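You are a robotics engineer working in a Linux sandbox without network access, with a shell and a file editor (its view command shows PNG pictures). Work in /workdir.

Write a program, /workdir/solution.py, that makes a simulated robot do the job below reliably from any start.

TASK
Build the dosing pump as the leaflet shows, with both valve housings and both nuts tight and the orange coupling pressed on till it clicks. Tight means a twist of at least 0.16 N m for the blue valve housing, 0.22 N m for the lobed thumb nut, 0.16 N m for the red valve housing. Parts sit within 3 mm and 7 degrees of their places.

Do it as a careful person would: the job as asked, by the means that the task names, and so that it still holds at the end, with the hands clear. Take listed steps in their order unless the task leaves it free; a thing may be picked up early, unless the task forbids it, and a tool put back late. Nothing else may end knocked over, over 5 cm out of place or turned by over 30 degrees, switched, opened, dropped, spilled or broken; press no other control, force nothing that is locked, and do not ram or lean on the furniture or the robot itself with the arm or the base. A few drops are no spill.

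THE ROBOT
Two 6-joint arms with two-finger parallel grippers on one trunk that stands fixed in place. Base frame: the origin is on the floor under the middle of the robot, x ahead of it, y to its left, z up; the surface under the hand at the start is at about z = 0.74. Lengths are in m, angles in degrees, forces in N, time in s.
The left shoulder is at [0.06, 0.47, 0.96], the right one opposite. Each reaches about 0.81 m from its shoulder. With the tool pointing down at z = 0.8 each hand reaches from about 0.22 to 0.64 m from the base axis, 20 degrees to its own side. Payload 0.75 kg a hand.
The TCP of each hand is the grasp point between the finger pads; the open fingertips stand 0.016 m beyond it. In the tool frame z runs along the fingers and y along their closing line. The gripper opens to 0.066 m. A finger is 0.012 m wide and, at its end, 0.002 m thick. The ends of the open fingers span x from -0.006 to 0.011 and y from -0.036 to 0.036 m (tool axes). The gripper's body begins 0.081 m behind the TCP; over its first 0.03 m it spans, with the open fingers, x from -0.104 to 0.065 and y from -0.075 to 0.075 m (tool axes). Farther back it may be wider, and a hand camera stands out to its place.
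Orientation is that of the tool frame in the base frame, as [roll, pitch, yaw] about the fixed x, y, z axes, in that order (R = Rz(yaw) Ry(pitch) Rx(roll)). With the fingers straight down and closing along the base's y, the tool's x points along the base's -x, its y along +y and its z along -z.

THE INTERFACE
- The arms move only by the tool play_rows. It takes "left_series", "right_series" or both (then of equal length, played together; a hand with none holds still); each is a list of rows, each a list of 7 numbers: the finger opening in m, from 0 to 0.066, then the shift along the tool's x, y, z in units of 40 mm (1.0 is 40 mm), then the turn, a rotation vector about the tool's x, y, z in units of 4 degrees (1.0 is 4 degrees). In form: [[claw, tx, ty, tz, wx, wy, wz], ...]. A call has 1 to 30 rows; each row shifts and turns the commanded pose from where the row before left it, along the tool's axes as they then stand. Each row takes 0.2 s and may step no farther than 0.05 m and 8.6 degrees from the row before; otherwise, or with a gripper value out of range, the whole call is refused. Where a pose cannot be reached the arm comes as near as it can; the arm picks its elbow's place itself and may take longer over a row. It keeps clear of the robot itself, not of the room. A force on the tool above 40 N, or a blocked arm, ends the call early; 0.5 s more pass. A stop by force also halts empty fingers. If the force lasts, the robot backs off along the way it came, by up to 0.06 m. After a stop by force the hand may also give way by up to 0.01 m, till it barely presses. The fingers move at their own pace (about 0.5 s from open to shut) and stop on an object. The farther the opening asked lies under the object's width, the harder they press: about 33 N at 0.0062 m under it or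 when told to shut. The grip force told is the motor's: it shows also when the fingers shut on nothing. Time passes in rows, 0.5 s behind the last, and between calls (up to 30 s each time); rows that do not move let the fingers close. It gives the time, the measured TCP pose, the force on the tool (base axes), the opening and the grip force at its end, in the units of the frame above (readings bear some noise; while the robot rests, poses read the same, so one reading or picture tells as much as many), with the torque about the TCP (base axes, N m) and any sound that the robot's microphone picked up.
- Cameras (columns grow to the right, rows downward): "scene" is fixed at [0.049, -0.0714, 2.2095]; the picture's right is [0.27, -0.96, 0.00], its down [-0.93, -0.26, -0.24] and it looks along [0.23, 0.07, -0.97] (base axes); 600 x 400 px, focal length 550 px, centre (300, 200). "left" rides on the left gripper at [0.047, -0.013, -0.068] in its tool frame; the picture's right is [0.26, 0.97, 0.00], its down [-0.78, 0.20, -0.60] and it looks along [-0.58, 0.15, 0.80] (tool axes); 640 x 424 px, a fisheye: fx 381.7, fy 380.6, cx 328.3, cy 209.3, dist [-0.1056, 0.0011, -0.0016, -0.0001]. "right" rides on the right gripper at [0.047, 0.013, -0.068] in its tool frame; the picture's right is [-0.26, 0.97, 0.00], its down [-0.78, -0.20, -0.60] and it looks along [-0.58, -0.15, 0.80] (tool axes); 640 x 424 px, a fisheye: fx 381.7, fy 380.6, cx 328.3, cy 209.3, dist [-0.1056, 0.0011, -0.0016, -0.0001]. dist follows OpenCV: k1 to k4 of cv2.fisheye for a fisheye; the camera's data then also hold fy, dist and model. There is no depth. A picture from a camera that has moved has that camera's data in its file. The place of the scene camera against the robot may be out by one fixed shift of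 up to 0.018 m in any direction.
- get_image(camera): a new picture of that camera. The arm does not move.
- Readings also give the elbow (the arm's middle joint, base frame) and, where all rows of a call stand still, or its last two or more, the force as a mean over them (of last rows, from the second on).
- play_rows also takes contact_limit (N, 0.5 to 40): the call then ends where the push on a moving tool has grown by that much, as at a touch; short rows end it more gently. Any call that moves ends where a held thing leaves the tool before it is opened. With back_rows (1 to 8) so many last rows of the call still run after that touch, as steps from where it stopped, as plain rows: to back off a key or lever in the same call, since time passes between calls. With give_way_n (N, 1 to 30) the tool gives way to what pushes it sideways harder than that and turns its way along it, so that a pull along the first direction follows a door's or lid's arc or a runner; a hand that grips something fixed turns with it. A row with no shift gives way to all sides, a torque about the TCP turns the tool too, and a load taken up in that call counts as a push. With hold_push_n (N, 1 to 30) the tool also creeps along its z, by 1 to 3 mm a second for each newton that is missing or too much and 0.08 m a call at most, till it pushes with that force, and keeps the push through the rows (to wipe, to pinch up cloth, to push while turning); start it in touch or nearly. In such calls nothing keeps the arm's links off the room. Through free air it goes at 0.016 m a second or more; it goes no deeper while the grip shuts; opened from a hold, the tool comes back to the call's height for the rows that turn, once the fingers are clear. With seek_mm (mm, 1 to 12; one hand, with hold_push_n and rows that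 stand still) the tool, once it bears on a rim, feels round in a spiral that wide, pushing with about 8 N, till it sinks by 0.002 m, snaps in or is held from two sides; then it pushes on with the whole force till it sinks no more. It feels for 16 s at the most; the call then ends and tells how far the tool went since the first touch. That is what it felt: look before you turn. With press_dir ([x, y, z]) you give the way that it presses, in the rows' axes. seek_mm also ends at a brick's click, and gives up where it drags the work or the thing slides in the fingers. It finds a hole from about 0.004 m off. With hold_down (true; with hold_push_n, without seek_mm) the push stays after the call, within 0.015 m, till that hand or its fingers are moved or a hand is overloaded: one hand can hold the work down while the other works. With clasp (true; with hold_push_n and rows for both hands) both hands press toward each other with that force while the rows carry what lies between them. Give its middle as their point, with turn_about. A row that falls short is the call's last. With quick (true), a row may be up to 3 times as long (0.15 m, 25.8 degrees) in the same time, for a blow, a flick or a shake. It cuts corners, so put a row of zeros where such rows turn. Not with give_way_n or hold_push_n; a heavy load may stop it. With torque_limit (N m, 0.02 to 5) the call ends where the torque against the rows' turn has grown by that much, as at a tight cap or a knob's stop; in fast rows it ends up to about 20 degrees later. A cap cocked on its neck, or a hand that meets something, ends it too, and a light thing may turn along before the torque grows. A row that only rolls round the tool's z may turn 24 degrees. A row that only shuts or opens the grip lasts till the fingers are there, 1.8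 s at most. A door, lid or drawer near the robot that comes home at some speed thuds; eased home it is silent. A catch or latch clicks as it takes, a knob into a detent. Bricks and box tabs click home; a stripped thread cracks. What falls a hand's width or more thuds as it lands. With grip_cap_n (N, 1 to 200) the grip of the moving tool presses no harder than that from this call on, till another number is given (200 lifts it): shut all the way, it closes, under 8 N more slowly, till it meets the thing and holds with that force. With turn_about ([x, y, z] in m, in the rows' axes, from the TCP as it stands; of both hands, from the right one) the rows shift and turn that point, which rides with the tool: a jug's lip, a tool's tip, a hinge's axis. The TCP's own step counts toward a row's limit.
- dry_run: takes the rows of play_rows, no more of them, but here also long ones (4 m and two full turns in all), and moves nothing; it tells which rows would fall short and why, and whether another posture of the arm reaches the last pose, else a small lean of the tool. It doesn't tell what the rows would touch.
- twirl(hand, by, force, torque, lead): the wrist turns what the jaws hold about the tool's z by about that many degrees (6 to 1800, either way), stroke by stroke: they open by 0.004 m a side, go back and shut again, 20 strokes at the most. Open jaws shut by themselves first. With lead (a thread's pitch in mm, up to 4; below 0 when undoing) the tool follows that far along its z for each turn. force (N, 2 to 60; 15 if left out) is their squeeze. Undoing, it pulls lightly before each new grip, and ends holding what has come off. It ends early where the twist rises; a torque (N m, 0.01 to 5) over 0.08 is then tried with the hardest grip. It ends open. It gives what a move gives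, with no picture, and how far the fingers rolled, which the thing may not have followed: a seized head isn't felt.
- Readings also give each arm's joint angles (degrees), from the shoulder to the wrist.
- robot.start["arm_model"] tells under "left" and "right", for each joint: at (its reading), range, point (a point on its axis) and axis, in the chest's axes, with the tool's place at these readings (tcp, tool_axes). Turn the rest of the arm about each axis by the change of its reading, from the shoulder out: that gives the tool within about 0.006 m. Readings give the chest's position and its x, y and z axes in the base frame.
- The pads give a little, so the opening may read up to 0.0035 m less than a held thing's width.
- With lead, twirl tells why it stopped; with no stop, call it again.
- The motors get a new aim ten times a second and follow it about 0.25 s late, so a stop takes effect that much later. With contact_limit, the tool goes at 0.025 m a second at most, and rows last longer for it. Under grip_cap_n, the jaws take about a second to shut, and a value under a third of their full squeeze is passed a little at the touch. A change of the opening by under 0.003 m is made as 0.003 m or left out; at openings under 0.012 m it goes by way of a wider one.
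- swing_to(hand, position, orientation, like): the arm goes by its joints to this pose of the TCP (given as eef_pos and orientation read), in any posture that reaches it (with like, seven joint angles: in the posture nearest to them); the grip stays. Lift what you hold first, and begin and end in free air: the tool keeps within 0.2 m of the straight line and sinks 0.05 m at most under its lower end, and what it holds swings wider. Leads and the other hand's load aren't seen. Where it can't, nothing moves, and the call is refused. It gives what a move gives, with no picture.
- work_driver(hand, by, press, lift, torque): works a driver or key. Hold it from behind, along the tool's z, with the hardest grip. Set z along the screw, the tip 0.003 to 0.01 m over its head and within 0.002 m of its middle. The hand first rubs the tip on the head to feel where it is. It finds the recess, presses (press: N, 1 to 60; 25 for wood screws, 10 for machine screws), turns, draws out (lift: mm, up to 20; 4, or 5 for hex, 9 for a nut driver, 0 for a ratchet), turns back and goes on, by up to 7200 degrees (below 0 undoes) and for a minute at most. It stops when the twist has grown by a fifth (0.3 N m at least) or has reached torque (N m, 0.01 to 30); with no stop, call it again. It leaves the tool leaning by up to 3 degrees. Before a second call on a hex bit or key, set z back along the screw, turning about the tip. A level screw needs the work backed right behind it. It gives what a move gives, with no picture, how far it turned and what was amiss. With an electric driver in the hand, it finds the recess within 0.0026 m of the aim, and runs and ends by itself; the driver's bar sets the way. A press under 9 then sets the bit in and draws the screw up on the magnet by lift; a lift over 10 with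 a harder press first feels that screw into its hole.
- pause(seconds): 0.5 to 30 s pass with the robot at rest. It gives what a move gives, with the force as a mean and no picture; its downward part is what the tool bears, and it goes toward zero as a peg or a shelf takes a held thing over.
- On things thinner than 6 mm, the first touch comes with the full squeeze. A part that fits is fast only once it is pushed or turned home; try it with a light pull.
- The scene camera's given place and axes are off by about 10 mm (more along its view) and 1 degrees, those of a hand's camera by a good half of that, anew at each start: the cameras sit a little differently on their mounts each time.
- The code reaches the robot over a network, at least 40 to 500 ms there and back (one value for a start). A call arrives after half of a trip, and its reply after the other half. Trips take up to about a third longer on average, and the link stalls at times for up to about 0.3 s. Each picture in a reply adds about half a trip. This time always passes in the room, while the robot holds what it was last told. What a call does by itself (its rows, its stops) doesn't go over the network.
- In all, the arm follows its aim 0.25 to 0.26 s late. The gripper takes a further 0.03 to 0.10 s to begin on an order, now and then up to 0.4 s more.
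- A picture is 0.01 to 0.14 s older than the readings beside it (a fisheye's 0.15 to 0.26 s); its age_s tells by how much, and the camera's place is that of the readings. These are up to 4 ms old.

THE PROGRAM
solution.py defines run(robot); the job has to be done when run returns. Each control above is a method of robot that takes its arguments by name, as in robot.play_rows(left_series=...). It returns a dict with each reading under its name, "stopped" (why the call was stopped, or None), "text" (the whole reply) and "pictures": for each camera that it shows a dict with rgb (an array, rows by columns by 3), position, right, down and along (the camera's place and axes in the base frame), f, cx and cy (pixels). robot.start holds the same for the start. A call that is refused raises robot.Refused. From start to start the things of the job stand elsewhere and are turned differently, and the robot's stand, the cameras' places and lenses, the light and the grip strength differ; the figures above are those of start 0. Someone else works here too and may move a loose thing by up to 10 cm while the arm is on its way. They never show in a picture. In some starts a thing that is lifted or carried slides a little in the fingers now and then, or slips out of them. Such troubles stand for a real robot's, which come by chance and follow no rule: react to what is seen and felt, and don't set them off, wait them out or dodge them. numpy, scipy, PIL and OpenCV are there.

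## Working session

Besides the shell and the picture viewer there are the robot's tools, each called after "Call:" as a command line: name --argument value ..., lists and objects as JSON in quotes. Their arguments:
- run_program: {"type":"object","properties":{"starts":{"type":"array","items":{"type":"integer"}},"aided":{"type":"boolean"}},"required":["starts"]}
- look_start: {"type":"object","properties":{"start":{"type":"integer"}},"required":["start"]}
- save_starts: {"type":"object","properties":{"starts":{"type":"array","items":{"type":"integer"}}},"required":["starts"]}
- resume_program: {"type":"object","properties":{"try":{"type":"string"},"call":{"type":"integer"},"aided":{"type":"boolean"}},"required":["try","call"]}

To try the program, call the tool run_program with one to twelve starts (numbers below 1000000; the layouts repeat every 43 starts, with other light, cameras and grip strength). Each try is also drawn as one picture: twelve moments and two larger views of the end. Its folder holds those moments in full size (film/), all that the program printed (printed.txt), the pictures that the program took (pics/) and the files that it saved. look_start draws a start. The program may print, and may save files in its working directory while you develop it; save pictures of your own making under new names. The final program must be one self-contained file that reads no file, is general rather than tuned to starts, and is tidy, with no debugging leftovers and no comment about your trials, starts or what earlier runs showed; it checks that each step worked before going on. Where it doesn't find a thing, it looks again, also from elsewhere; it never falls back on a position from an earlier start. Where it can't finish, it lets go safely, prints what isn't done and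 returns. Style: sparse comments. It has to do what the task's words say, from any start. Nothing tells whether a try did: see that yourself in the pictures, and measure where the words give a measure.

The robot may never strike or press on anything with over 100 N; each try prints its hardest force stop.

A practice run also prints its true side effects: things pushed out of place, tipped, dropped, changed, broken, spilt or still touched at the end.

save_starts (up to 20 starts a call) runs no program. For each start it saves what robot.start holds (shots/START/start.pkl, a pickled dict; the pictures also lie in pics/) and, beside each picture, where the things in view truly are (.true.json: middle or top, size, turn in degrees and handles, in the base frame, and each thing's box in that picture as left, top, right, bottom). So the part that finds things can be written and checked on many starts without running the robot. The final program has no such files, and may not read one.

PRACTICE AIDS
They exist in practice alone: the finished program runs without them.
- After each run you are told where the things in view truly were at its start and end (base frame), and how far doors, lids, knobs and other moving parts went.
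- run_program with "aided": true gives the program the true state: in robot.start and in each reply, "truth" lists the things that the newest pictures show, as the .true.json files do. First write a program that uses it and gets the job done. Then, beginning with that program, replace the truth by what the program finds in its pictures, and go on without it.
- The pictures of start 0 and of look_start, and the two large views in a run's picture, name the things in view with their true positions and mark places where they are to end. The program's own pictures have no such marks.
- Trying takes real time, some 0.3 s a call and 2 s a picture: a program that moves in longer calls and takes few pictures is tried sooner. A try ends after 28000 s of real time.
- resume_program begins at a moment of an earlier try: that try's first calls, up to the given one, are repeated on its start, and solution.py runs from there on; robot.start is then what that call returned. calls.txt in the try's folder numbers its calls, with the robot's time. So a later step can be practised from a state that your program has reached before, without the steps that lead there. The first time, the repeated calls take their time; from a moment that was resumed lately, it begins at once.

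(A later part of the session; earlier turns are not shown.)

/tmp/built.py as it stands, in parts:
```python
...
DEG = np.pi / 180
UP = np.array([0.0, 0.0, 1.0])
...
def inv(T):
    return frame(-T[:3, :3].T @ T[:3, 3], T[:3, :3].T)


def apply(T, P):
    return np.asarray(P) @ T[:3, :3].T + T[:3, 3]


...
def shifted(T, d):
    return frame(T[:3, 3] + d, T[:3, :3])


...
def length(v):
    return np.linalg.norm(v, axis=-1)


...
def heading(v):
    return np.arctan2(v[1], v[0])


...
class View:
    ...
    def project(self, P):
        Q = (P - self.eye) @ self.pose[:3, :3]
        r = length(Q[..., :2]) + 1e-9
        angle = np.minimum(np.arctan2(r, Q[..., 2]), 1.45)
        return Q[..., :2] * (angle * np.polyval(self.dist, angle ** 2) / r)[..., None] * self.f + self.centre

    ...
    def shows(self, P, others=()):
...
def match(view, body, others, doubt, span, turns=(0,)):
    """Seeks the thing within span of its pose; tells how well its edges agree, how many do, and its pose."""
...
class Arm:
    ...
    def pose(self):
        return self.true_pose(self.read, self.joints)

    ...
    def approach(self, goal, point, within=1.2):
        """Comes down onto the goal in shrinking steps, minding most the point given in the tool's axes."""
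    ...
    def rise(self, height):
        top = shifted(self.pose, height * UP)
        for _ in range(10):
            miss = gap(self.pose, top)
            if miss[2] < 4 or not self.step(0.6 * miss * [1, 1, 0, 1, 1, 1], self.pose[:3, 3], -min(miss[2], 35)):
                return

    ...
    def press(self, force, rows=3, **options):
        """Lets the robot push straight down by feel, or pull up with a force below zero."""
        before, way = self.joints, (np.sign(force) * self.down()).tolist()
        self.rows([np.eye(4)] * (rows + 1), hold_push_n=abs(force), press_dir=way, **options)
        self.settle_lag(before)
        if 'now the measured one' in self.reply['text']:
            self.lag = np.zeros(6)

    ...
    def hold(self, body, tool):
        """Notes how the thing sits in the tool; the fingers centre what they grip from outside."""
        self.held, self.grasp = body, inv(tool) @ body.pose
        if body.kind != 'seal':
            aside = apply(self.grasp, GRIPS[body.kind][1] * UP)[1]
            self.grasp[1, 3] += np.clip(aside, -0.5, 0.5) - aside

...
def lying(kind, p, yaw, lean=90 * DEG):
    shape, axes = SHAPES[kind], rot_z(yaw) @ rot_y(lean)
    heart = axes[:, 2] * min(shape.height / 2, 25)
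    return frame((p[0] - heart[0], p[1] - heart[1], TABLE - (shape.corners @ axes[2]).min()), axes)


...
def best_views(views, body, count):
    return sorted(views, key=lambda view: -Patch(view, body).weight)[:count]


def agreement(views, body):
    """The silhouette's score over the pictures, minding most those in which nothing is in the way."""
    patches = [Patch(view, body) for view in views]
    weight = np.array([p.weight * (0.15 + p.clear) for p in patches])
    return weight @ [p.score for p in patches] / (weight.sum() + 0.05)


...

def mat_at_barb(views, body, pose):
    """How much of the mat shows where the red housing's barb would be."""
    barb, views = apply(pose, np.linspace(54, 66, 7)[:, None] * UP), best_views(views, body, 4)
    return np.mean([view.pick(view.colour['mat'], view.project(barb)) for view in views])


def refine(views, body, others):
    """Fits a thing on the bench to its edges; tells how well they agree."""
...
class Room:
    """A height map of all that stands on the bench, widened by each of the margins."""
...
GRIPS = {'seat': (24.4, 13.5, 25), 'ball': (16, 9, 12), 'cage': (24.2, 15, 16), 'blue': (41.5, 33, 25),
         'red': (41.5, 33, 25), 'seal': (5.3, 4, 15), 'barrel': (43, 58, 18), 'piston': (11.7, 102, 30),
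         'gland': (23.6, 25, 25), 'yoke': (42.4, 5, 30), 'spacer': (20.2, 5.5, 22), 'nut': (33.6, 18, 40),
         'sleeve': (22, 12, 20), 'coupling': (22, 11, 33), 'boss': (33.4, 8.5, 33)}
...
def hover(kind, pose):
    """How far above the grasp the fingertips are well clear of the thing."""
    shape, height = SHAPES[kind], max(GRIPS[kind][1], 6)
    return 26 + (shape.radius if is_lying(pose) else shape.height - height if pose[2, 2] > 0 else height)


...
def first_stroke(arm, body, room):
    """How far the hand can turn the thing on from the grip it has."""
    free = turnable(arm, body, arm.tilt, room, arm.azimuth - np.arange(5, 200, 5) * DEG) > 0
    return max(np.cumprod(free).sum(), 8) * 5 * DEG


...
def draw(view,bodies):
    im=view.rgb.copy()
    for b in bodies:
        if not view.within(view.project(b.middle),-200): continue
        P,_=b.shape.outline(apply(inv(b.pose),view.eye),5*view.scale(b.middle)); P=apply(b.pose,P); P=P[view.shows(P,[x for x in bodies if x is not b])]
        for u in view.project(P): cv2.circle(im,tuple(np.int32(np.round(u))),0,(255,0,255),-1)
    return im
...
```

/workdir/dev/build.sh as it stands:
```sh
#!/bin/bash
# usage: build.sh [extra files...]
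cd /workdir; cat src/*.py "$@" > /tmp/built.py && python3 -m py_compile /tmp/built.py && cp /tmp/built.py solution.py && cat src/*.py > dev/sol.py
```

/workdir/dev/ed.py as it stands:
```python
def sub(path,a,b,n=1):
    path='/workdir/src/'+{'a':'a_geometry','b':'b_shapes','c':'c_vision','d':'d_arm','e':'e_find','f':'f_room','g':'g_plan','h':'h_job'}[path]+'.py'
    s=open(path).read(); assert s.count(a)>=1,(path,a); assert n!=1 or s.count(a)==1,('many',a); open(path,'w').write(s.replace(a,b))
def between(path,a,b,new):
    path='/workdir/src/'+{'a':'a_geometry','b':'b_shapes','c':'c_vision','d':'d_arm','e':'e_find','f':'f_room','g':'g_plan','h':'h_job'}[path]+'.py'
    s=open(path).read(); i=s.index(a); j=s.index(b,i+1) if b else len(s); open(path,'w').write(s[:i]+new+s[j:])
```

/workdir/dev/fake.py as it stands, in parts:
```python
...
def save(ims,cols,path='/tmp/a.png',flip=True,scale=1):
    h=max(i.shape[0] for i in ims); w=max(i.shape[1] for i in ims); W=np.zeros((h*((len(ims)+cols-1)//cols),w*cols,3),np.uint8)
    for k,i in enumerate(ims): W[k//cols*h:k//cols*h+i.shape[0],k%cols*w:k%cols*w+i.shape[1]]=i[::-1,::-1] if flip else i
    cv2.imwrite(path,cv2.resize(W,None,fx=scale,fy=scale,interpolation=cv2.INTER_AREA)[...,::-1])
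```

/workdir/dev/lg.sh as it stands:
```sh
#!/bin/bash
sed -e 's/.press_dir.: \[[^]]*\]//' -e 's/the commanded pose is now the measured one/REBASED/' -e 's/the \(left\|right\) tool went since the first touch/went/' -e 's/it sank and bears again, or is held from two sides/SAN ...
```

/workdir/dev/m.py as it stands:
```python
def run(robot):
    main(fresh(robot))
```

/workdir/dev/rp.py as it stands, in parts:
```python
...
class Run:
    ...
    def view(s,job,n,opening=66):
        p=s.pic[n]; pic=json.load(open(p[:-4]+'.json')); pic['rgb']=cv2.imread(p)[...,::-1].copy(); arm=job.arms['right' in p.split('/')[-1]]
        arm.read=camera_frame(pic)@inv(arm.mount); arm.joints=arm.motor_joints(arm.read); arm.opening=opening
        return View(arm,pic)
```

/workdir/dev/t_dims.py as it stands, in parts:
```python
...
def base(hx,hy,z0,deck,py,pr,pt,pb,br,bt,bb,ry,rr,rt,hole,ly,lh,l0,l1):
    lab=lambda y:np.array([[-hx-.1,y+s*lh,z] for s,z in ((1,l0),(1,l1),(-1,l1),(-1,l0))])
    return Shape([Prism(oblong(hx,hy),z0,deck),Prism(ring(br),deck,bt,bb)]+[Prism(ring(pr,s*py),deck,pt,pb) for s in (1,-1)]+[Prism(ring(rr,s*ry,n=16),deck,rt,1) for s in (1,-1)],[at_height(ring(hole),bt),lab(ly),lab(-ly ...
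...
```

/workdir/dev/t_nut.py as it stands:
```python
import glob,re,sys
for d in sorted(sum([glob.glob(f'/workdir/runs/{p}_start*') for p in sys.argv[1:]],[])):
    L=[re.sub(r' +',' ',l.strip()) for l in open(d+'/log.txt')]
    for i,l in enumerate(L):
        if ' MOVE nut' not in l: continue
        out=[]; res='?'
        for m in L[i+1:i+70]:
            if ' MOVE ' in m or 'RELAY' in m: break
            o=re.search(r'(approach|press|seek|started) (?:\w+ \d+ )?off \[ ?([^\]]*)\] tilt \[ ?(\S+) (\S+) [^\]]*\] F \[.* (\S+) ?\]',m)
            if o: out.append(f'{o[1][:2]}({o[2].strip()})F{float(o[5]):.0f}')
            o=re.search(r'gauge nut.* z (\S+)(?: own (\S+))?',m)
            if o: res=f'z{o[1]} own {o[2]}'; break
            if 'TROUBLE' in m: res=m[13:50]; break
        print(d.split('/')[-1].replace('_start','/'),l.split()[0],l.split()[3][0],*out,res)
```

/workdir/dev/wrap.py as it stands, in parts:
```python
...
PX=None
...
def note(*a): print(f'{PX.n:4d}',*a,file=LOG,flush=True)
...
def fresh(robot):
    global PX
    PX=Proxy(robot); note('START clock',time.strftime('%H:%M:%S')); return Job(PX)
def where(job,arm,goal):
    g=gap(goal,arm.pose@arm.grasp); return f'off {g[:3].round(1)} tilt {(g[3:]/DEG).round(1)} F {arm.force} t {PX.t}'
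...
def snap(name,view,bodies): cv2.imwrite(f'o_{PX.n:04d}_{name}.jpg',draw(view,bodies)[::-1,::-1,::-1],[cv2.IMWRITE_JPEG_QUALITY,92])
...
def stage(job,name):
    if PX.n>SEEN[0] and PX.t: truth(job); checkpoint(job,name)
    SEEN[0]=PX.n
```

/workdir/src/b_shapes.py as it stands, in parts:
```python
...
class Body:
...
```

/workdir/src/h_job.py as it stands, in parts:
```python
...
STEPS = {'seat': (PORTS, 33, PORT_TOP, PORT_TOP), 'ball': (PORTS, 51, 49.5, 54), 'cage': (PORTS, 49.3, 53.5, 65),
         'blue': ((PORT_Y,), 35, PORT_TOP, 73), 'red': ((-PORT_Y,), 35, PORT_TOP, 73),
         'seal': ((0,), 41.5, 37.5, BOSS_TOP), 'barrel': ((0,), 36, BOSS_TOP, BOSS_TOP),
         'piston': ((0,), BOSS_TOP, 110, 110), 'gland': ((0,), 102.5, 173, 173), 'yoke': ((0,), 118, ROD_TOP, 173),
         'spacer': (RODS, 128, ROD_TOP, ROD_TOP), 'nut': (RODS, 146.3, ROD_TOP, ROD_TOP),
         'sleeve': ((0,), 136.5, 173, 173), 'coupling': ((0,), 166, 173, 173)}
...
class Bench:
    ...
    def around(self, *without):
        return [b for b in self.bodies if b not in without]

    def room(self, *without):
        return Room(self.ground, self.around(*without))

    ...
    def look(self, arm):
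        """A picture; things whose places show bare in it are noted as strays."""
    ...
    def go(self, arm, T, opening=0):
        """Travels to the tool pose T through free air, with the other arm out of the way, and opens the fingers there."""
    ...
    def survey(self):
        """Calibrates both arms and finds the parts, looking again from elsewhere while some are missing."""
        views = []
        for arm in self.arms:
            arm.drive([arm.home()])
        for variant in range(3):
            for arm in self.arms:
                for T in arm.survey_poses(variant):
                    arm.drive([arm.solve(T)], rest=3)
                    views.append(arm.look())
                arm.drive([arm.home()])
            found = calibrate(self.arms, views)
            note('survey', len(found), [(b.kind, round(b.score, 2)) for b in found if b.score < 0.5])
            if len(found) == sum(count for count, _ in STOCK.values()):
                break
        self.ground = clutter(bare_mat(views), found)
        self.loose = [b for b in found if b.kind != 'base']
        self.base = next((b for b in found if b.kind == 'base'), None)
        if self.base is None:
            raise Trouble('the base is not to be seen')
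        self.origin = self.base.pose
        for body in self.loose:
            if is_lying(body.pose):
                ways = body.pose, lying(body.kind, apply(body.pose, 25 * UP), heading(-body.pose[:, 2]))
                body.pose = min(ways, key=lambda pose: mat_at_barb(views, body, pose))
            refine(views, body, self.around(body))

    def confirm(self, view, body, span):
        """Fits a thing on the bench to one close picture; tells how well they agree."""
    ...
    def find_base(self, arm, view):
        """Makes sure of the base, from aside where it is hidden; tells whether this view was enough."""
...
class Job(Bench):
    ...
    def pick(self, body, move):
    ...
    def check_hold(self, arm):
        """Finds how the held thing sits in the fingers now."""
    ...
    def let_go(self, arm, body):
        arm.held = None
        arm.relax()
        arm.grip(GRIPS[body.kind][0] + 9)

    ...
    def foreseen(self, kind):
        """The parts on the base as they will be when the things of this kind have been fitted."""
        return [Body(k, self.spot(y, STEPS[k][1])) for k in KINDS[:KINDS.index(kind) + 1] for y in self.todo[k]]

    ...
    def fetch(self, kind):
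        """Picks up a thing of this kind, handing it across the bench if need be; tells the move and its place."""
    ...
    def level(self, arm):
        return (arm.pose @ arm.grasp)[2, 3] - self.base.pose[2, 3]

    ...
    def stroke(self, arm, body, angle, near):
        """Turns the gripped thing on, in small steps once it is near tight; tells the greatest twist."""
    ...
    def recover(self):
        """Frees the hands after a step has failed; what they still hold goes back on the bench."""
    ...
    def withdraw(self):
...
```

```bash
cd /workdir; dev/build.sh dev/wrap.py dev/m.py; cd dev; cat > t_red.py <<'E'
from rp import *
import re
def barb(views,pose):
    P=np.linspace(54,66,7)[:,None]*UP
    return np.mean([v.pick(v.colour['mat'],v.project(apply(pose,P))) for v in views])
for name in sys.argv[1:]:
    try: r=Run(name)
    except Exception as e: print(name,e); continue
    if not r.cks: continue
    job=r.job(0); n0=r.cks[0]['n']
    red=next((b for b in job.loose if b.kind=='red'),None)
    if red is None: continue
    views=[r.view(job,n) for n in sorted(r.pic) if n<=n0][:20]
    ways=[red.pose,lying('red',apply(red.pose,25*UP),heading(-red.pose[:,2]))]
    out=[]
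    for w in ways:
        b=Body('red',w); s=refine(views,b,job.around(red)); out.append((mat_at_barb(views,red,w),s,agreement(views,b)))
    line=f'{name} survey mat {out[0][0]:.2f}/{out[1][0]:.2f} edges {out[0][1]:.2f}/{out[1][1]:.2f} |'
    for l in r.log:
        m=re.match(r' *(\d+) +look red',l)
        if m:
            n=int(m[1]); j=r.job(n); red=next(b for b in j.loose if b.kind=='red'); v=r.view(j,n,61.5); o=[]
            for w in [red.pose,lying('red',apply(red.pose,25*UP),heading(-red.pose[:,2]))]:
                b=Body('red',w); j.loose=[x for x in j.loose if x.kind!='red']; s=j.confirm(v,b,12)
                P=apply(b.pose,np.linspace(54,66,7)[:,None]*UP)
                o.append((s,barb([v],b.pose),v.shows(P).mean()))
            line+=f' close edges {o[0][0]:.2f}/{o[1][0]:.2f} mat {o[0][1]:.2f}/{o[1][1]:.2f} shows {o[0][2]:.1f}/{o[1][2]:.1f}'
            break
    print(line,flush=True)
E
(python3 t_red.py $(ls ../runs | grep '^046') > /tmp/r1 2>&1 & python3 t_red.py $(ls ../runs | grep '^041') > /tmp/r2 2>&1; wait); cat /tmp/r1 /tmp/r2
```

```text
046_start100 survey mat 0.00/0.21 edges 0.66/0.57 | close edges 0.75/0.59 mat 0.00/1.00 shows 1.0/0.0
046_start102 Ran out of input
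046_start105 survey mat 0.00/0.32 edges 0.66/0.48 | close edges 0.79/0.70 mat 0.00/1.00 shows 1.0/1.0
046_start87 survey mat 0.00/0.32 edges 0.67/0.50 | close edges 0.84/0.67 mat 0.00/1.00 shows 1.0/1.0
046_start88 survey mat 0.00/0.43 edges 0.73/0.43 | close edges 0.67/0.57 mat 0.00/1.00 shows 1.0/0.1
046_start90 Ran out of input
046_start91 survey mat 0.00/0.00 edges 0.53/0.75 | close edges 0.55/0.83 mat 0.29/0.00 shows 1.0/0.0
046_start93 survey mat 0.04/0.43 edges 0.73/0.43 | close edges 0.87/0.63 mat 0.00/1.00 shows 1.0/1.0
046_start94 survey mat 0.00/0.36 edges 0.70/0.47 | close edges 0.68/0.64 mat 0.00/1.00 shows 1.0/0.0
046_start96 Ran out of input
046_start97 Ran out of input
046_start99 survey mat 0.00/0.64 edges 0.72/0.42 | close edges 0.65/0.75 mat 0.00/0.00 shows 1.0/0.0
041_start45 survey mat 0.04/0.29 edges 0.69/0.49 | close edges 0.77/0.63 mat 0.00/1.00 shows 1.0/1.0
041_start47 survey mat 0.00/0.43 edges 0.69/0.43 | close edges 0.63/0.55 mat 0.00/0.86 shows 1.0/1.0
041_start50 survey mat 0.00/0.43 edges 0.72/0.47 | close edges 0.86/0.68 mat 0.00/1.00 shows 1.0/1.0
041_start51 survey mat 0.00/0.32 edges 0.71/0.46 | close edges 0.74/0.60 mat 0.00/1.00 shows 1.0/0.0
041_start53 survey mat 0.00/0.04 edges 0.79/0.71 | close edges 0.77/0.60 mat 0.00/0.86 shows 1.0/1.0
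041_start54 survey mat 0.25/0.57 edges 0.50/0.38 | close edges 0.85/0.51 mat 0.00/0.14 shows 0.1/1.0
041_start57 survey mat 0.00/0.21 edges 0.63/0.57 |
041_start58 survey mat 0.00/0.54 edges 0.71/0.44 | close edges 0.73/0.50 mat 0.00/0.00 shows 0.3/1.0
041_start59 survey mat 0.00/0.75 edges 0.79/0.49 | close edges 0.67/0.92 mat 0.00/0.00 shows 1.0/0.0
041_start60 survey mat 0.11/0.07 edges 0.76/0.55 | close edges 0.73/0.71 mat 0.00/1.00 shows 1.0/1.0
041_start61 survey mat 0.00/0.61 edges 0.73/0.45 | close edges 0.72/0.57 mat 0.00/0.43 shows 1.0/1.0
041_start62 survey mat 0.00/0.32 edges 0.65/0.47 | close edges 0.80/0.63 mat 0.00/0.86 shows 1.0/1.0
```

```bash
cd /workdir; grep -h "seek_mm" runs/04[016]_start*/log.txt | sed -e 's/.*} //' -e 's/-\?[0-9]\+\.[0-9]*/N/g' -e 's/left\|right/X/g' | sort | uniq -c | sort -rn | head -20; python3 dev/t_nut.py 046 | cut -c1-250
```

```text
     82 the X tool went since the first touch: [N, N, N] | stopped in row 3 (X hand): it sank and bears again, or is held from two sides; the commanded pose is now the measured one
     24 the X tool went since the first touch: [N, N, N]
046/100 850 r ap(-0. -0.4 5.2)F2 pr(0.6 -0. 2.1)F9 st(-0.1 -0.1 0.5)F6 z147.5 own 0.78
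046/100 960 r ap(0.1 0.1 1.9)F5 st(-0.8 0.8 1.)F4 z145.2 own 0.86
046/105 873 r ap(-0. 0. 5.3)F2 pr(-0.6 1.6 1.1)F15 st(0.7 -0.5 -4.1)F6 z147.9 own 0.84
046/105 989 r ap(0.2 0.8 2.2)F2 st(2.3 -2. -0.4)F5 z146.3 own 0.80
046/87 923 r ap(-0.9 1.2 1.3)F1 st(8. 0.9 1.2)F6 z146.0 own 0.00
046/87 980 r ap(-1. -0. 3.2)F-1 pr(1.6 1.9 1.4)F9 ap(-1. 0.3 3.3)F1 pr(1. 3.3 0.9)F14 ap(1.8 0.2 2.5)F2 pr(3.5 1.3 0.7)F13 ap(0.8 0.8 3.4)F-2 pr(3.5 3.1 -0.8)F13 ap(-1.1 -1. 5.1)F2 pr(0.1 0.1 -1.6)F7 st(3.8 -2.2 -1.6)F8 z146.2 own 0.88
046/87 1227 l ap(0.5 -0.5 5.3)F1 pr(1.8 -0.2 0.8)F6 st(-3.9 -10.7 -9.3)F4 z145.9 own 0.02
046/88 791 r ap(0.3 0.3 3.5)F1 pr(-0.4 -0.1 1.2)F5 st(1.5 -1.2 -2.)F5 z146.6 own 0.83
046/88 926 r ap(0.6 -0.8 4.8)F0 pr(-0.1 -0.2 -0.5)F17 st(0.9 -0.4 -1.7)F4 z146.9 own 0.85
046/93 939 r ap(0.1 0.3 2.1)F6 st(6.4 -2. 2.1)F6 z144.6 own 0.02
046/93 1113 r ap(-0.1 -1.1 4.3)F1 pr(1. -0.5 1.5)F13 st(0.9 -0.2 -1.1)F9 z146.1 own 0.81
046/94 875 r ap(-0.3 1.1 4.2)F2 pr(1.5 3.2 1.6)F9 ap(-0.4 0.4 5.)F1 pr(2. 1.7 1.8)F12 ap(1.4 -0. 2.6)F1 pr(1.9 0.2 1.7)F9 st(4.8 -3.1 2.)F4 z146.4 own 0.88
046/94 1098 l ap(0.4 0.9 4.1)F1 pr(-0.2 -0.3 -1.7)F15 st(-0.1 -1. -2.)F5 z145.6 own 0.84
046/96 837 r ap(-0.4 -0.4 2.5)F3 pr(0.4 -0.4 1.5)F12 st(-0.3 1.4 -0.)F5 z143.5 own 0.86
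046/96 947 r ap(0.2 -0.6 2.)F1 st(1. 0.4 -0.3)F10 z143.5 own 0.84
046/99 831 r ap(-1. 0. 3.2)F2 pr(0.3 1.4 1.3)F12 st(1.4 -2.5 1.)F-1 z142.9 own 0.02
046/99 1010 r ap(0.1 -0.1 5.5)F2 pr(0.1 -0.6 0.7)F16 st(1.1 -0.5 -1.8)F10 z145.7 own 0.82
```

```bash
cd /workdir/dev; cat > t_nv.py <<'E'
from rp import *
import re
ims=[]
for name in sys.argv[1:]:
    r=Run(name)
    for l in r.log:
        m=re.match(r' *(\d+) +look nut',l)
        if m:
            n=int(m[1]); j=r.job(n); v=r.view(j,n,53.6)
            b=min((b for b in j.loose if b.kind=='nut'),key=lambda b:length(b.middle-v.tool[:3,3])); s=j.confirm(v,b,12)
            u=np.int32(v.project(b.middle)); box=[max(u[0]-80,0),max(u[1]-80,0),u[0]+80,u[1]+80]
            v.rgb=np.uint8(255*(v.rgb/255.)**0.6)
            ims.append(draw(v,[b],3,box)); print(name,n,round(s,2)); break
save(ims,3)
E
python3 t_nv.py 046_start87 046_start88 046_start93 046_start94 046_start99 046_start100
```

```text
046_start87 926 0.56
046_start88 795 0.67
046_start93 945 0.53
046_start94 881 0.67
046_start99 837 0.68
046_start100 854 0.61
```

View /tmp/a.png

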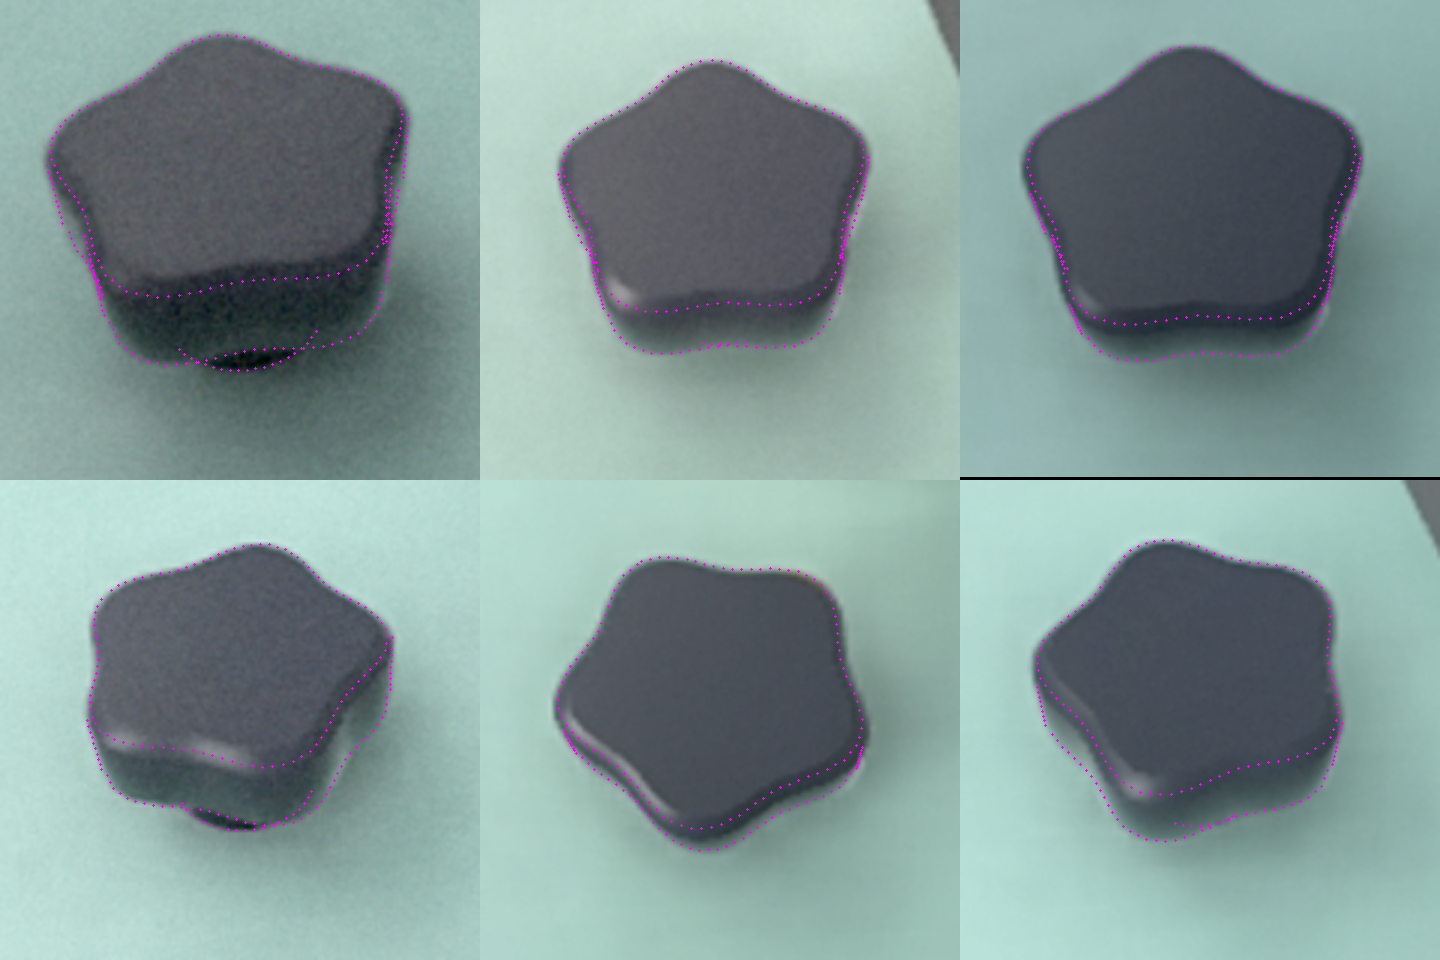

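```bash
cd /workdir/dev; cat > e_tmp.py <<'E'
from ed import *
sub('d',"""            aside = apply(self.grasp, GRIPS[body.kind][1] * UP)[1]
            self.grasp[1, 3] += np.clip(aside, -0.5, 0.5) - aside""","""            aside, most = apply(self.grasp, GRIPS[body.kind][1] * UP)[1], 1.5 if body.kind == 'nut' else 0.5
            self.grasp[1, 3] += np.clip(aside, -most, most) - aside""")
sub('h',"""                ways = body.pose, lying(body.kind, apply(body.pose, 25 * UP), heading(-body.pose[:, 2]))
                body.pose = min(ways, key=lambda pose: mat_at_barb(views, body, pose))
            refine(views, body, self.around(body))
""","""                other_way = lying(body.kind, apply(body.pose, 25 * UP), heading(-body.pose[:, 2]))
                ways = Body(body.kind, body.pose), Body(body.kind, other_way)
                body.pose = max(ways, key=lambda way: refine(views, way, self.around(body)) - mat_at_barb(views, way)).pose
            refine(views, body, self.around(body))
""")
sub('e',"""def mat_at_barb(views, body, pose):""","""def mat_at_barb(views, body):""")
sub('e',"""    barb, views = apply(pose, np.linspace(54, 66, 7)[:, None] * UP), best_views(views, body, 4)
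    return np.mean([view.pick(view.colour['mat'], view.project(barb)) for view in views])""","""    barb = apply(body.pose, np.linspace(54, 66, 7)[:, None] * UP)
    return np.mean([view.pick(view.colour['mat'], view.project(barb)) for view in best_views(views, body, 4)])""")
E
python3 e_tmp.py; cat > m2.py <<'E'
def tn(job,arm,tag,goal):
    v=job.look(arm); p=(arm.pose@arm.grasp)[:3,3]
    T=[t for t in PX.truth if t['name']=='lobed thumb nut' and np.hypot(*(np.array(t['centre'][:2])*1000-p[:2]))<25]
    note('X',tag,where(job,arm,goal),'|',*[f"T {(np.array(t['centre'][:2])*1000).round(1)} z{t['foot_top_z'][0]*1000-740:.1f} t{t['tilt']}" for t in T])
    return v
def run(robot):
    job=fresh(robot); job.survey(); stage(job,'survey')
    ghosts=[b for b in job.foreseen('spacer')]
    plain_room=job.room
    job.room=lambda *w: Room(job.ground,job.around(*w)+ghosts)
    rng=np.random.default_rng(int(job.base.pose[0,3]*10))
    for k in range(2):
        try:
            move,y=job.fetch('nut'); arm,body=move.arm,move.arm.held
            goal,short=job.goal(arm,move.site); place=inv(job.base.pose)@goal
            _,home,entry,clear=STEPS['nut']
            tool_at=lambda z,aside=(0,0): shifted(job.base.pose@place,np.r_[aside,z-home])@inv(arm.grasp)
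            job.go(arm,tool_at(clear+16)); note('X NUT',arm.name,'tilt %.0f'%(arm.tilt/DEG),(arm.joints/DEG).round(),'short',short,apply(arm.grasp,18*UP).round(1),arm.opening)
            def down(size):
                v=job.check_hold(arm); job.find_base(arm,v); a=rng.uniform(0,6.3); aside=size*np.array([np.cos(a),np.sin(a)])
                if job.level(arm)>clear+25: job.go(arm,tool_at(clear+16))
                arm.approach(tool_at(entry+2,aside),arm.grasp[:3,3],0.8); arm.trace=[]
                g=job.base.pose@place; note('X aside',aside.round(1),'appr',where(job,arm,g))
                arm.press(3,rows=5); tn(job,arm,'press',g); return g
            for size in (0,1.5,2.5):
                g=down(size); arm.press(4,seek_mm=3); note('X  text',arm.reply['stopped']); tn(job,arm,'seek',g)
                arm.rise(16)
            if k==0:
                g=down(4.5); body.pose,body.turned=g,0.0
                job.stroke(arm,body,first_stroke(arm,body,job.room(body)),False); tn(job,arm,'rim stroke %.0f'%(body.turned/DEG),g)
                arm.press(-3,rows=6); tn(job,arm,'pull3',g)
                arm.rise(16); job.go(arm,tool_at(clear+16))
            g=down(0); arm.press(4,seek_mm=3); note('X  text',arm.reply['stopped']); tn(job,arm,'seek',g)
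            body.pose,body.turned=g,0.0
            job.stroke(arm,body,first_stroke(arm,body,job.room(body)),False); tn(job,arm,'stroke %.0f'%(body.turned/DEG),g)
            for f in (2,3,5):
                arm.press(-f,rows=6); v=tn(job,arm,f'pull{f}',g); snap('pull',v,job.bodies)
            arm.press(1,rows=6); tn(job,arm,'back',g)
            job.loose.remove(body); job.fitted.append(body); job.todo['nut'].remove(y)
            job.let_go(arm,body); arm.rise(hover('nut',body.pose)); tn(job,arm,'free',g)
        except Trouble as t:
            note('X TROUBLE',t); job.recover()
    job.withdraw()
E
cd ..; echo $(( $(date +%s)+100*60 )) > dev/deadline; dev/build.sh dev/wrap.py dev/m2.py
```

```text
(no output)
```

Call:
run_program --starts '[87,93,99,94,100,105]' --aided true

```text
start 87: the program ran to its end; ended at 460 s after 254 calls; force stops 0; side effects: dp ball on the floor; picture: runs/047_start87/film.png
truly, at the start (base frame, m): valve seat middle [0.372, 0.05, 0.75], turned 124.0 degrees; valve ball middle [0.414, 0.029, 0.748], turned -39.0 degrees; ball cage middle [0.606, 0.263, 0.751], turned 167.0 degrees; brass spacer middle [0.645, -0.379, 0.745], turned 78.0 degrees; valve seat middle [0.573, 0.216, 0.75], turned -41.0 degrees; valve ball middle [0.457, -0.149, 0.748], turned 124.0 degrees; ball cage middle [0.436, 0.394, 0.751], turned -157.0 degrees; brass spacer middle [0.738, -0.239, 0.745], turned 10.0 degrees; barrel seal middle [0.417, 0.178, 0.744], turned -96.0 degrees; pump barrel middle [0.501, 0.431, 0.777], turned -26.0 degrees; pump piston middle [0.395, -0.085, 0.805], turned 70.0 degrees; rod gland middle [0.56, -0.319, 0.757], turned 170.0 degrees; pump yoke middle [0.384, -0.293, 0.745], turned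 83.0 degrees; stroke sleeve middle [0.639, 0.056, 0.751], turned 72.0 degrees; blue valve housing middle [0.636, 0.366, 0.765], turned 16.0 degrees; lobed thumb nut middle [0.475, -0.314, 0.752], turned -163.0 degrees
truly, at the end (base frame, m): valve seat middle [0.372, 0.05, 0.75], turned 124.0 degrees; ball cage middle [0.606, 0.263, 0.751], turned 167.0 degrees; brass spacer middle [0.645, -0.379, 0.745], turned 78.0 degrees; valve seat middle [0.573, 0.216, 0.75], turned -41.0 degrees; valve ball middle [0.457, -0.149, 0.748], turned 124.0 degrees; ball cage middle [0.436, 0.394, 0.751], turned -157.0 degrees; brass spacer middle [0.738, -0.239, 0.745], turned 10.0 degrees; barrel seal middle [0.417, 0.178, 0.744], turned -96.0 degrees; pump barrel middle [0.501, 0.431, 0.777], turned -26.0 degrees; pump piston middle [0.395, -0.085, 0.805], turned 70.0 degrees; rod gland middle [0.56, -0.319, 0.757], turned 170.0 degrees; pump yoke middle [0.384, -0.293, 0.745], turned 83.0 degrees; stroke sleeve middle [0.639, 0.056, 0.751], turned 72.0 degrees; blue valve housing middle [0.636, 0.366, 0.765], turned 16.0 degrees; lobed thumb nut middle [0.445, 0.03, 0.752], turned -174.0 degrees; red valve housing middle [0.378, 0.271, 0.761], turned -72.0 degrees

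start 93: the program ran to its end; ended at 400 s after 231 calls; force stops 0; side effects: none; picture: runs/047_start93/film.png
truly, at the start (base frame, m): valve seat middle [0.314, 0.424, 0.75], turned -123.0 degrees; valve ball middle [0.492, 0.406, 0.748], turned -3.0 degrees; ball cage middle [0.295, 0.006, 0.751], turned -88.0 degrees; brass spacer middle [0.518, -0.362, 0.745], turned -75.0 degrees; valve seat middle [0.395, 0.033, 0.75], turned -69.0 degrees; valve ball middle [0.57, -0.007, 0.748], turned 75.0 degrees; ball cage middle [0.381, 0.167, 0.751], turned 108.0 degrees; brass spacer middle [0.432, -0.177, 0.745], turned 156.0 degrees; barrel seal middle [0.635, 0.118, 0.744], turned -74.0 degrees; pump barrel middle [0.437, 0.397, 0.777], turned -22.0 degrees; pump piston middle [0.402, -0.04, 0.805], turned -163.0 degrees; rod gland middle [0.568, -0.485, 0.757], turned -155.0 degrees; pump yoke middle [0.324, -0.285, 0.745], turned -112.0 degrees; stroke sleeve middle [0.518, -0.25, 0.751], turned 80.0 degrees; blue valve housing middle [0.587, 0.413, 0.765], turned 101.0 degrees; lobed thumb nut middle [0.362, -0.161, 0.752], turned 48.0 degrees
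truly, at the end (base frame, m): valve seat middle [0.314, 0.424, 0.75], turned -123.0 degrees; valve ball middle [0.492, 0.406, 0.748], turned -3.0 degrees; ball cage middle [0.295, 0.006, 0.751], turned -88.0 degrees; brass spacer middle [0.518, -0.362, 0.745], turned -75.0 degrees; valve seat middle [0.395, 0.033, 0.75], turned -69.0 degrees; valve ball middle [0.57, -0.007, 0.748], turned 75.0 degrees; ball cage middle [0.381, 0.167, 0.751], turned 108.0 degrees; brass spacer middle [0.432, -0.177, 0.745], turned 156.0 degrees; barrel seal middle [0.635, 0.118, 0.744], turned -74.0 degrees; pump barrel middle [0.437, 0.397, 0.777], turned -22.0 degrees; pump piston middle [0.402, -0.04, 0.805], turned -163.0 degrees; rod gland middle [0.568, -0.485, 0.757], turned -155.0 degrees; pump yoke middle [0.324, -0.285, 0.745], turned -112.0 degrees; stroke sleeve middle [0.518, -0.25, 0.751], turned 80.0 degrees; blue valve housing middle [0.587, 0.413, 0.765], turned 101.0 degrees; lobed thumb nut middle [0.48, 0.049, 0.898], turned -22.0 degrees

start 99: the program crashed; ended at 278 s after 123 calls; force stops 1, the hardest at 47 N; side effects: dp nut is still touched; picture: runs/047_start99/film.png
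truly, at the start (base frame, m): valve seat middle [0.465, 0.427, 0.75], turned -167.0 degrees; valve ball middle [0.386, 0.394, 0.748], turned 34.0 degrees; ball cage middle [0.252, 0.079, 0.751], turned 9.0 degrees; brass spacer middle [0.42, -0.28, 0.745], turned -16.0 degrees; valve seat middle [0.515, -0.124, 0.75], turned 116.0 degrees; valve ball middle [0.327, 0.16, 0.748], turned 39.0 degrees; ball cage middle [0.402, 0.303, 0.751], turned 122.0 degrees; brass spacer middle [0.348, 0.07, 0.745], turned -129.0 degrees; barrel seal middle [0.556, 0.304, 0.744], turned 94.0 degrees; pump barrel middle [0.576, 0.24, 0.777], turned 10.0 degrees; pump piston middle [0.524, -0.372, 0.805], turned 109.0 degrees; rod gland middle [0.329, -0.082, 0.757], turned -118.0 degrees; pump yoke middle [0.302, -0.188, 0.745], turned -159.0 degrees; stroke sleeve middle [0.43, -0.365, 0.751], turned 64.0 degrees; blue valve housing middle [0.305, 0.285, 0.765], turned 10.0 degrees; lobed thumb nut middle [0.556, -0.228, 0.752], turned -43.0 degrees
truly, at the end (base frame, m): valve seat middle [0.465, 0.427, 0.75], turned -167.0 degrees; valve ball middle [0.386, 0.394, 0.748], turned 34.0 degrees; ball cage middle [0.252, 0.079, 0.751], turned 9.0 degrees; brass spacer middle [0.42, -0.28, 0.745], turned -16.0 degrees; valve seat middle [0.515, -0.124, 0.75], turned 116.0 degrees; valve ball middle [0.327, 0.16, 0.748], turned 39.0 degrees; ball cage middle [0.402, 0.303, 0.751], turned 122.0 degrees; brass spacer middle [0.348, 0.07, 0.745], turned -129.0 degrees; barrel seal middle [0.556, 0.304, 0.744], turned 94.0 degrees; pump barrel middle [0.576, 0.24, 0.777], turned 10.0 degrees; pump piston middle [0.524, -0.372, 0.805], turned 109.0 degrees; rod gland middle [0.329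, -0.082, 0.757], turned -118.0 degrees; pump yoke middle [0.302, -0.188, 0.745], turned -159.0 degrees; stroke sleeve middle [0.43, -0.365, 0.751], turned 64.0 degrees; blue valve housing middle [0.305, 0.285, 0.765], turned 10.0 degrees; lobed thumb nut middle [0.556, -0.228, 0.752], turned -43.0 degrees
Traceback (most recent call last):
  File "solution.py", line 2402, in run
    arm.rise(16); job.go(arm,tool_at(clear+16))
                  ~~~~~~^^^^^^^^^^^^^^^^^^^^^^^
  File "solution.py", line 1608, in go
    self.travel(arm, T)
    ~~~~~~~~~~~^^^^^^^^
  File "solution.py", line 1615, in travel
    raise Trouble('the arm was stopped on its way')
<run_path>.Trouble: the arm was stopped on its way

During handling of the above exception, another exception occurred:

Traceback (most recent call last):
  File "solution.py", line 2412, in run
    note('X TROUBLE',t); job.recover()
                         ~~~~~~~~~~~^^
  File "solution.py", line 2250, in recover
    self.put_back(arm)
    ~~~~~~~~~~~~~^^^^^
  File "solution.py", line 1887, in put_back
    return self.set_down(arm, site)
           ~~~~~~~~~~~~~^^^^^^^^^^^
  File "solution.py", line 1863, in set_down
    self.go(arm, shifted(goal, 25 * UP) @ inv(arm.grasp))
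    ~~~~~~~^^^^^^^^^^^^^^^^^^^^^^^^^^^^^^^^^^^^^^^^^^^^^^
  File "solution.py", line 1608, in go
    self.travel(arm, T)
    ~~~~~~~~~~~^^^^^^^^
  File "solution.py", line 1615, in travel
    raise Trouble('the arm was stopped on its way')
<run_path>.Trouble: the arm was stopped on its way

start 94: the program ran to its end; ended at 440 s after 238 calls; force stops 0; side effects: none; picture: runs/047_start94/film.png
truly, at the start (base frame, m): valve seat middle [0.346, 0.186, 0.75], turned 133.0 degrees; valve ball middle [0.419, 0.109, 0.748], turned 97.0 degrees; ball cage middle [0.709, 0.27, 0.751], turned -106.0 degrees; brass spacer middle [0.443, -0.422, 0.745], turned 43.0 degrees; valve seat middle [0.633, 0.378, 0.75], turned 2.0 degrees; valve ball middle [0.49, 0.371, 0.748], turned 58.0 degrees; ball cage middle [0.404, 0.362, 0.751], turned 39.0 degrees; brass spacer middle [0.543, 0.097, 0.745], turned 83.0 degrees; barrel seal middle [0.522, 0.205, 0.744], turned 165.0 degrees; pump barrel middle [0.491, 0.477, 0.777], turned 176.0 degrees; pump piston middle [0.423, -0.517, 0.805], turned 88.0 degrees; rod gland middle [0.528, -0.431, 0.757], turned -129.0 degrees; pump yoke middle [0.388, -0.215, 0.745], turned -45.0 degrees; stroke sleeve middle [0.313, -0.454, 0.751], turned -139.0 degrees; blue valve housing middle [0.308, 0.284, 0.765], turned -139.0 degrees; lobed thumb nut middle [0.589, -0.352, 0.752], turned -72.0 degrees
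truly, at the end (base frame, m): valve seat middle [0.346, 0.186, 0.75], turned 133.0 degrees; valve ball middle [0.419, 0.109, 0.748], turned 97.0 degrees; ball cage middle [0.709, 0.27, 0.751], turned -106.0 degrees; brass spacer middle [0.443, -0.422, 0.745], turned 43.0 degrees; valve seat middle [0.633, 0.378, 0.75], turned 2.0 degrees; valve ball middle [0.49, 0.371, 0.748], turned 58.0 degrees; ball cage middle [0.404, 0.362, 0.751], turned 39.0 degrees; brass spacer middle [0.543, 0.097, 0.745], turned 83.0 degrees; barrel seal middle [0.522, 0.205, 0.744], turned 165.0 degrees; pump barrel middle [0.491, 0.477, 0.777], turned 176.0 degrees; pump piston middle [0.423, -0.517, 0.805], turned 88.0 degrees; rod gland middle [0.528, -0.431, 0.757], turned -129.0 degrees; pump yoke middle [0.388, -0.215, 0.745], turned -45.0 degrees; stroke sleeve middle [0.313, -0.454, 0.751], turned -139.0 degrees; blue valve housing middle [0.308, 0.284, 0.765], turned -139.0 degrees; lobed thumb nut middle [0.144, 0.132, 0.058], turned 172.0 degrees

start 100: the program ran to its end; ended at 395 s after 216 calls; force stops 0; side effects: none; picture: runs/047_start100/film.png
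truly, at the start (base frame, m): valve seat middle [0.368, 0.028, 0.75], turned -32.0 degrees; valve ball middle [0.605, -0.017, 0.748], turned 136.0 degrees; ball cage middle [0.302, -0.086, 0.751], turned 35.0 degrees; brass spacer middle [0.544, -0.151, 0.745], turned -35.0 degrees; valve seat middle [0.523, 0.333, 0.75], turned 45.0 degrees; valve ball middle [0.359, 0.155, 0.748], turned -83.0 degrees; ball cage middle [0.575, 0.085, 0.751], turned 159.0 degrees; brass spacer middle [0.701, -0.298, 0.745], turned -31.0 degrees; barrel seal middle [0.361, 0.226, 0.744], turned -122.0 degrees; pump barrel middle [0.458, 0.296, 0.777], turned 139.0 degrees; pump piston middle [0.493, -0.304, 0.805], turned -35.0 degrees; rod gland middle [0.416, -0.493, 0.757], turned -57.0 degrees; pump yoke middle [0.379, -0.294, 0.745], turned -112.0 degrees; stroke sleeve middle [0.492, -0.367, 0.751], turned -47.0 degrees; blue valve housing middle [0.646, 0.165, 0.765], turned -101.0 degrees; lobed thumb nut middle [0.409, -0.165, 0.752], turned -79.0 degrees
truly, at the end (base frame, m): valve seat middle [0.368, 0.028, 0.75], turned -32.0 degrees; valve ball middle [0.605, -0.017, 0.748], turned 136.0 degrees; ball cage middle [0.302, -0.086, 0.751], turned 35.0 degrees; brass spacer middle [0.544, -0.151, 0.745], turned -35.0 degrees; valve seat middle [0.523, 0.333, 0.75], turned 45.0 degrees; valve ball middle [0.359, 0.155, 0.748], turned -83.0 degrees; ball cage middle [0.575, 0.085, 0.751], turned 159.0 degrees; brass spacer middle [0.701, -0.298, 0.745], turned -31.0 degrees; barrel seal middle [0.361, 0.226, 0.744], turned -122.0 degrees; pump barrel middle [0.458, 0.296, 0.777], turned 139.0 degrees; pump piston middle [0.493, -0.304, 0.805], turned -35.0 degrees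; rod gland middle [0.416, -0.493, 0.757], turned -57.0 degrees; pump yoke middle [0.379, -0.294, 0.745], turned -112.0 degrees; stroke sleeve middle [0.492, -0.367, 0.751], turned -47.0 degrees; blue valve housing middle [0.646, 0.165, 0.765], turned -101.0 degrees; lobed thumb nut middle [0.476, -0.002, 0.898], turned -80.0 degrees

start 105: the program ran to its end; ended at 415 s after 227 calls; force stops 0; side effects: none; picture: runs/047_start105/film.png
truly, at the start (base frame, m): valve seat middle [0.376, 0.374, 0.75], turned 39.0 degrees; valve ball middle [0.447, -0.008, 0.748], turned -56.0 degrees; ball cage middle [0.467, 0.262, 0.751], turned 88.0 degrees; brass spacer middle [0.547, -0.249, 0.745], turned -95.0 degrees; valve seat middle [0.46, 0.195, 0.75], turned 41.0 degrees; valve ball middle [0.555, 0.09, 0.748], turned -118.0 degrees; ball cage middle [0.355, 0.319, 0.751], turned 117.0 degrees; brass spacer middle [0.385, -0.506, 0.745], turned -78.0 degrees; barrel seal middle [0.595, 0.347, 0.744], turned -129.0 degrees; pump barrel middle [0.247, 0.07, 0.777], turned -99.0 degrees; pump piston middle [0.458, 0.056, 0.805], turned 52.0 degrees; rod gland middle [0.287, -0.038, 0.757], turned 23.0 degrees; pump yoke middle [0.394, -0.284, 0.745], turned 165.0 degrees; stroke sleeve middle [0.207, -0.11, 0.751], turned -33.0 degrees; blue valve housing middle [0.219, 0.368, 0.765], turned 10.0 degrees; lobed thumb nut middle [0.28, -0.302, 0.752], turned 88.0 degrees
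truly, at the end (base frame, m): valve seat middle [0.376, 0.374, 0.75], turned 39.0 degrees; valve ball middle [0.447, -0.008, 0.748], turned -56.0 degrees; ball cage middle [0.467, 0.262, 0.751], turned 88.0 degrees; brass spacer middle [0.547, -0.249, 0.745], turned -95.0 degrees; valve seat middle [0.46, 0.195, 0.75], turned 41.0 degrees; valve ball middle [0.555, 0.09, 0.748], turned -118.0 degrees; ball cage middle [0.355, 0.319, 0.751], turned 117.0 degrees; brass spacer middle [0.385, -0.506, 0.745], turned -78.0 degrees; barrel seal middle [0.595, 0.347, 0.744], turned -129.0 degrees; pump barrel middle [0.247, 0.07, 0.777], turned -99.0 degrees; pump piston middle [0.458, 0.056, 0.805], turned 52.0 degrees; rod gland middle [0.263, -0.053, 0.757], turned 26.0 degrees; pump yoke middle [0.394, -0.284, 0.745], turned 165.0 degrees; stroke sleeve middle [0.207, -0.11, 0.751], turned -33.0 degrees; blue valve housing middle [0.219, 0.368, 0.765], turned 10.0 degrees; lobed thumb nut middle [0.237, -0.489, 0.752], turned 159.0 degrees
```

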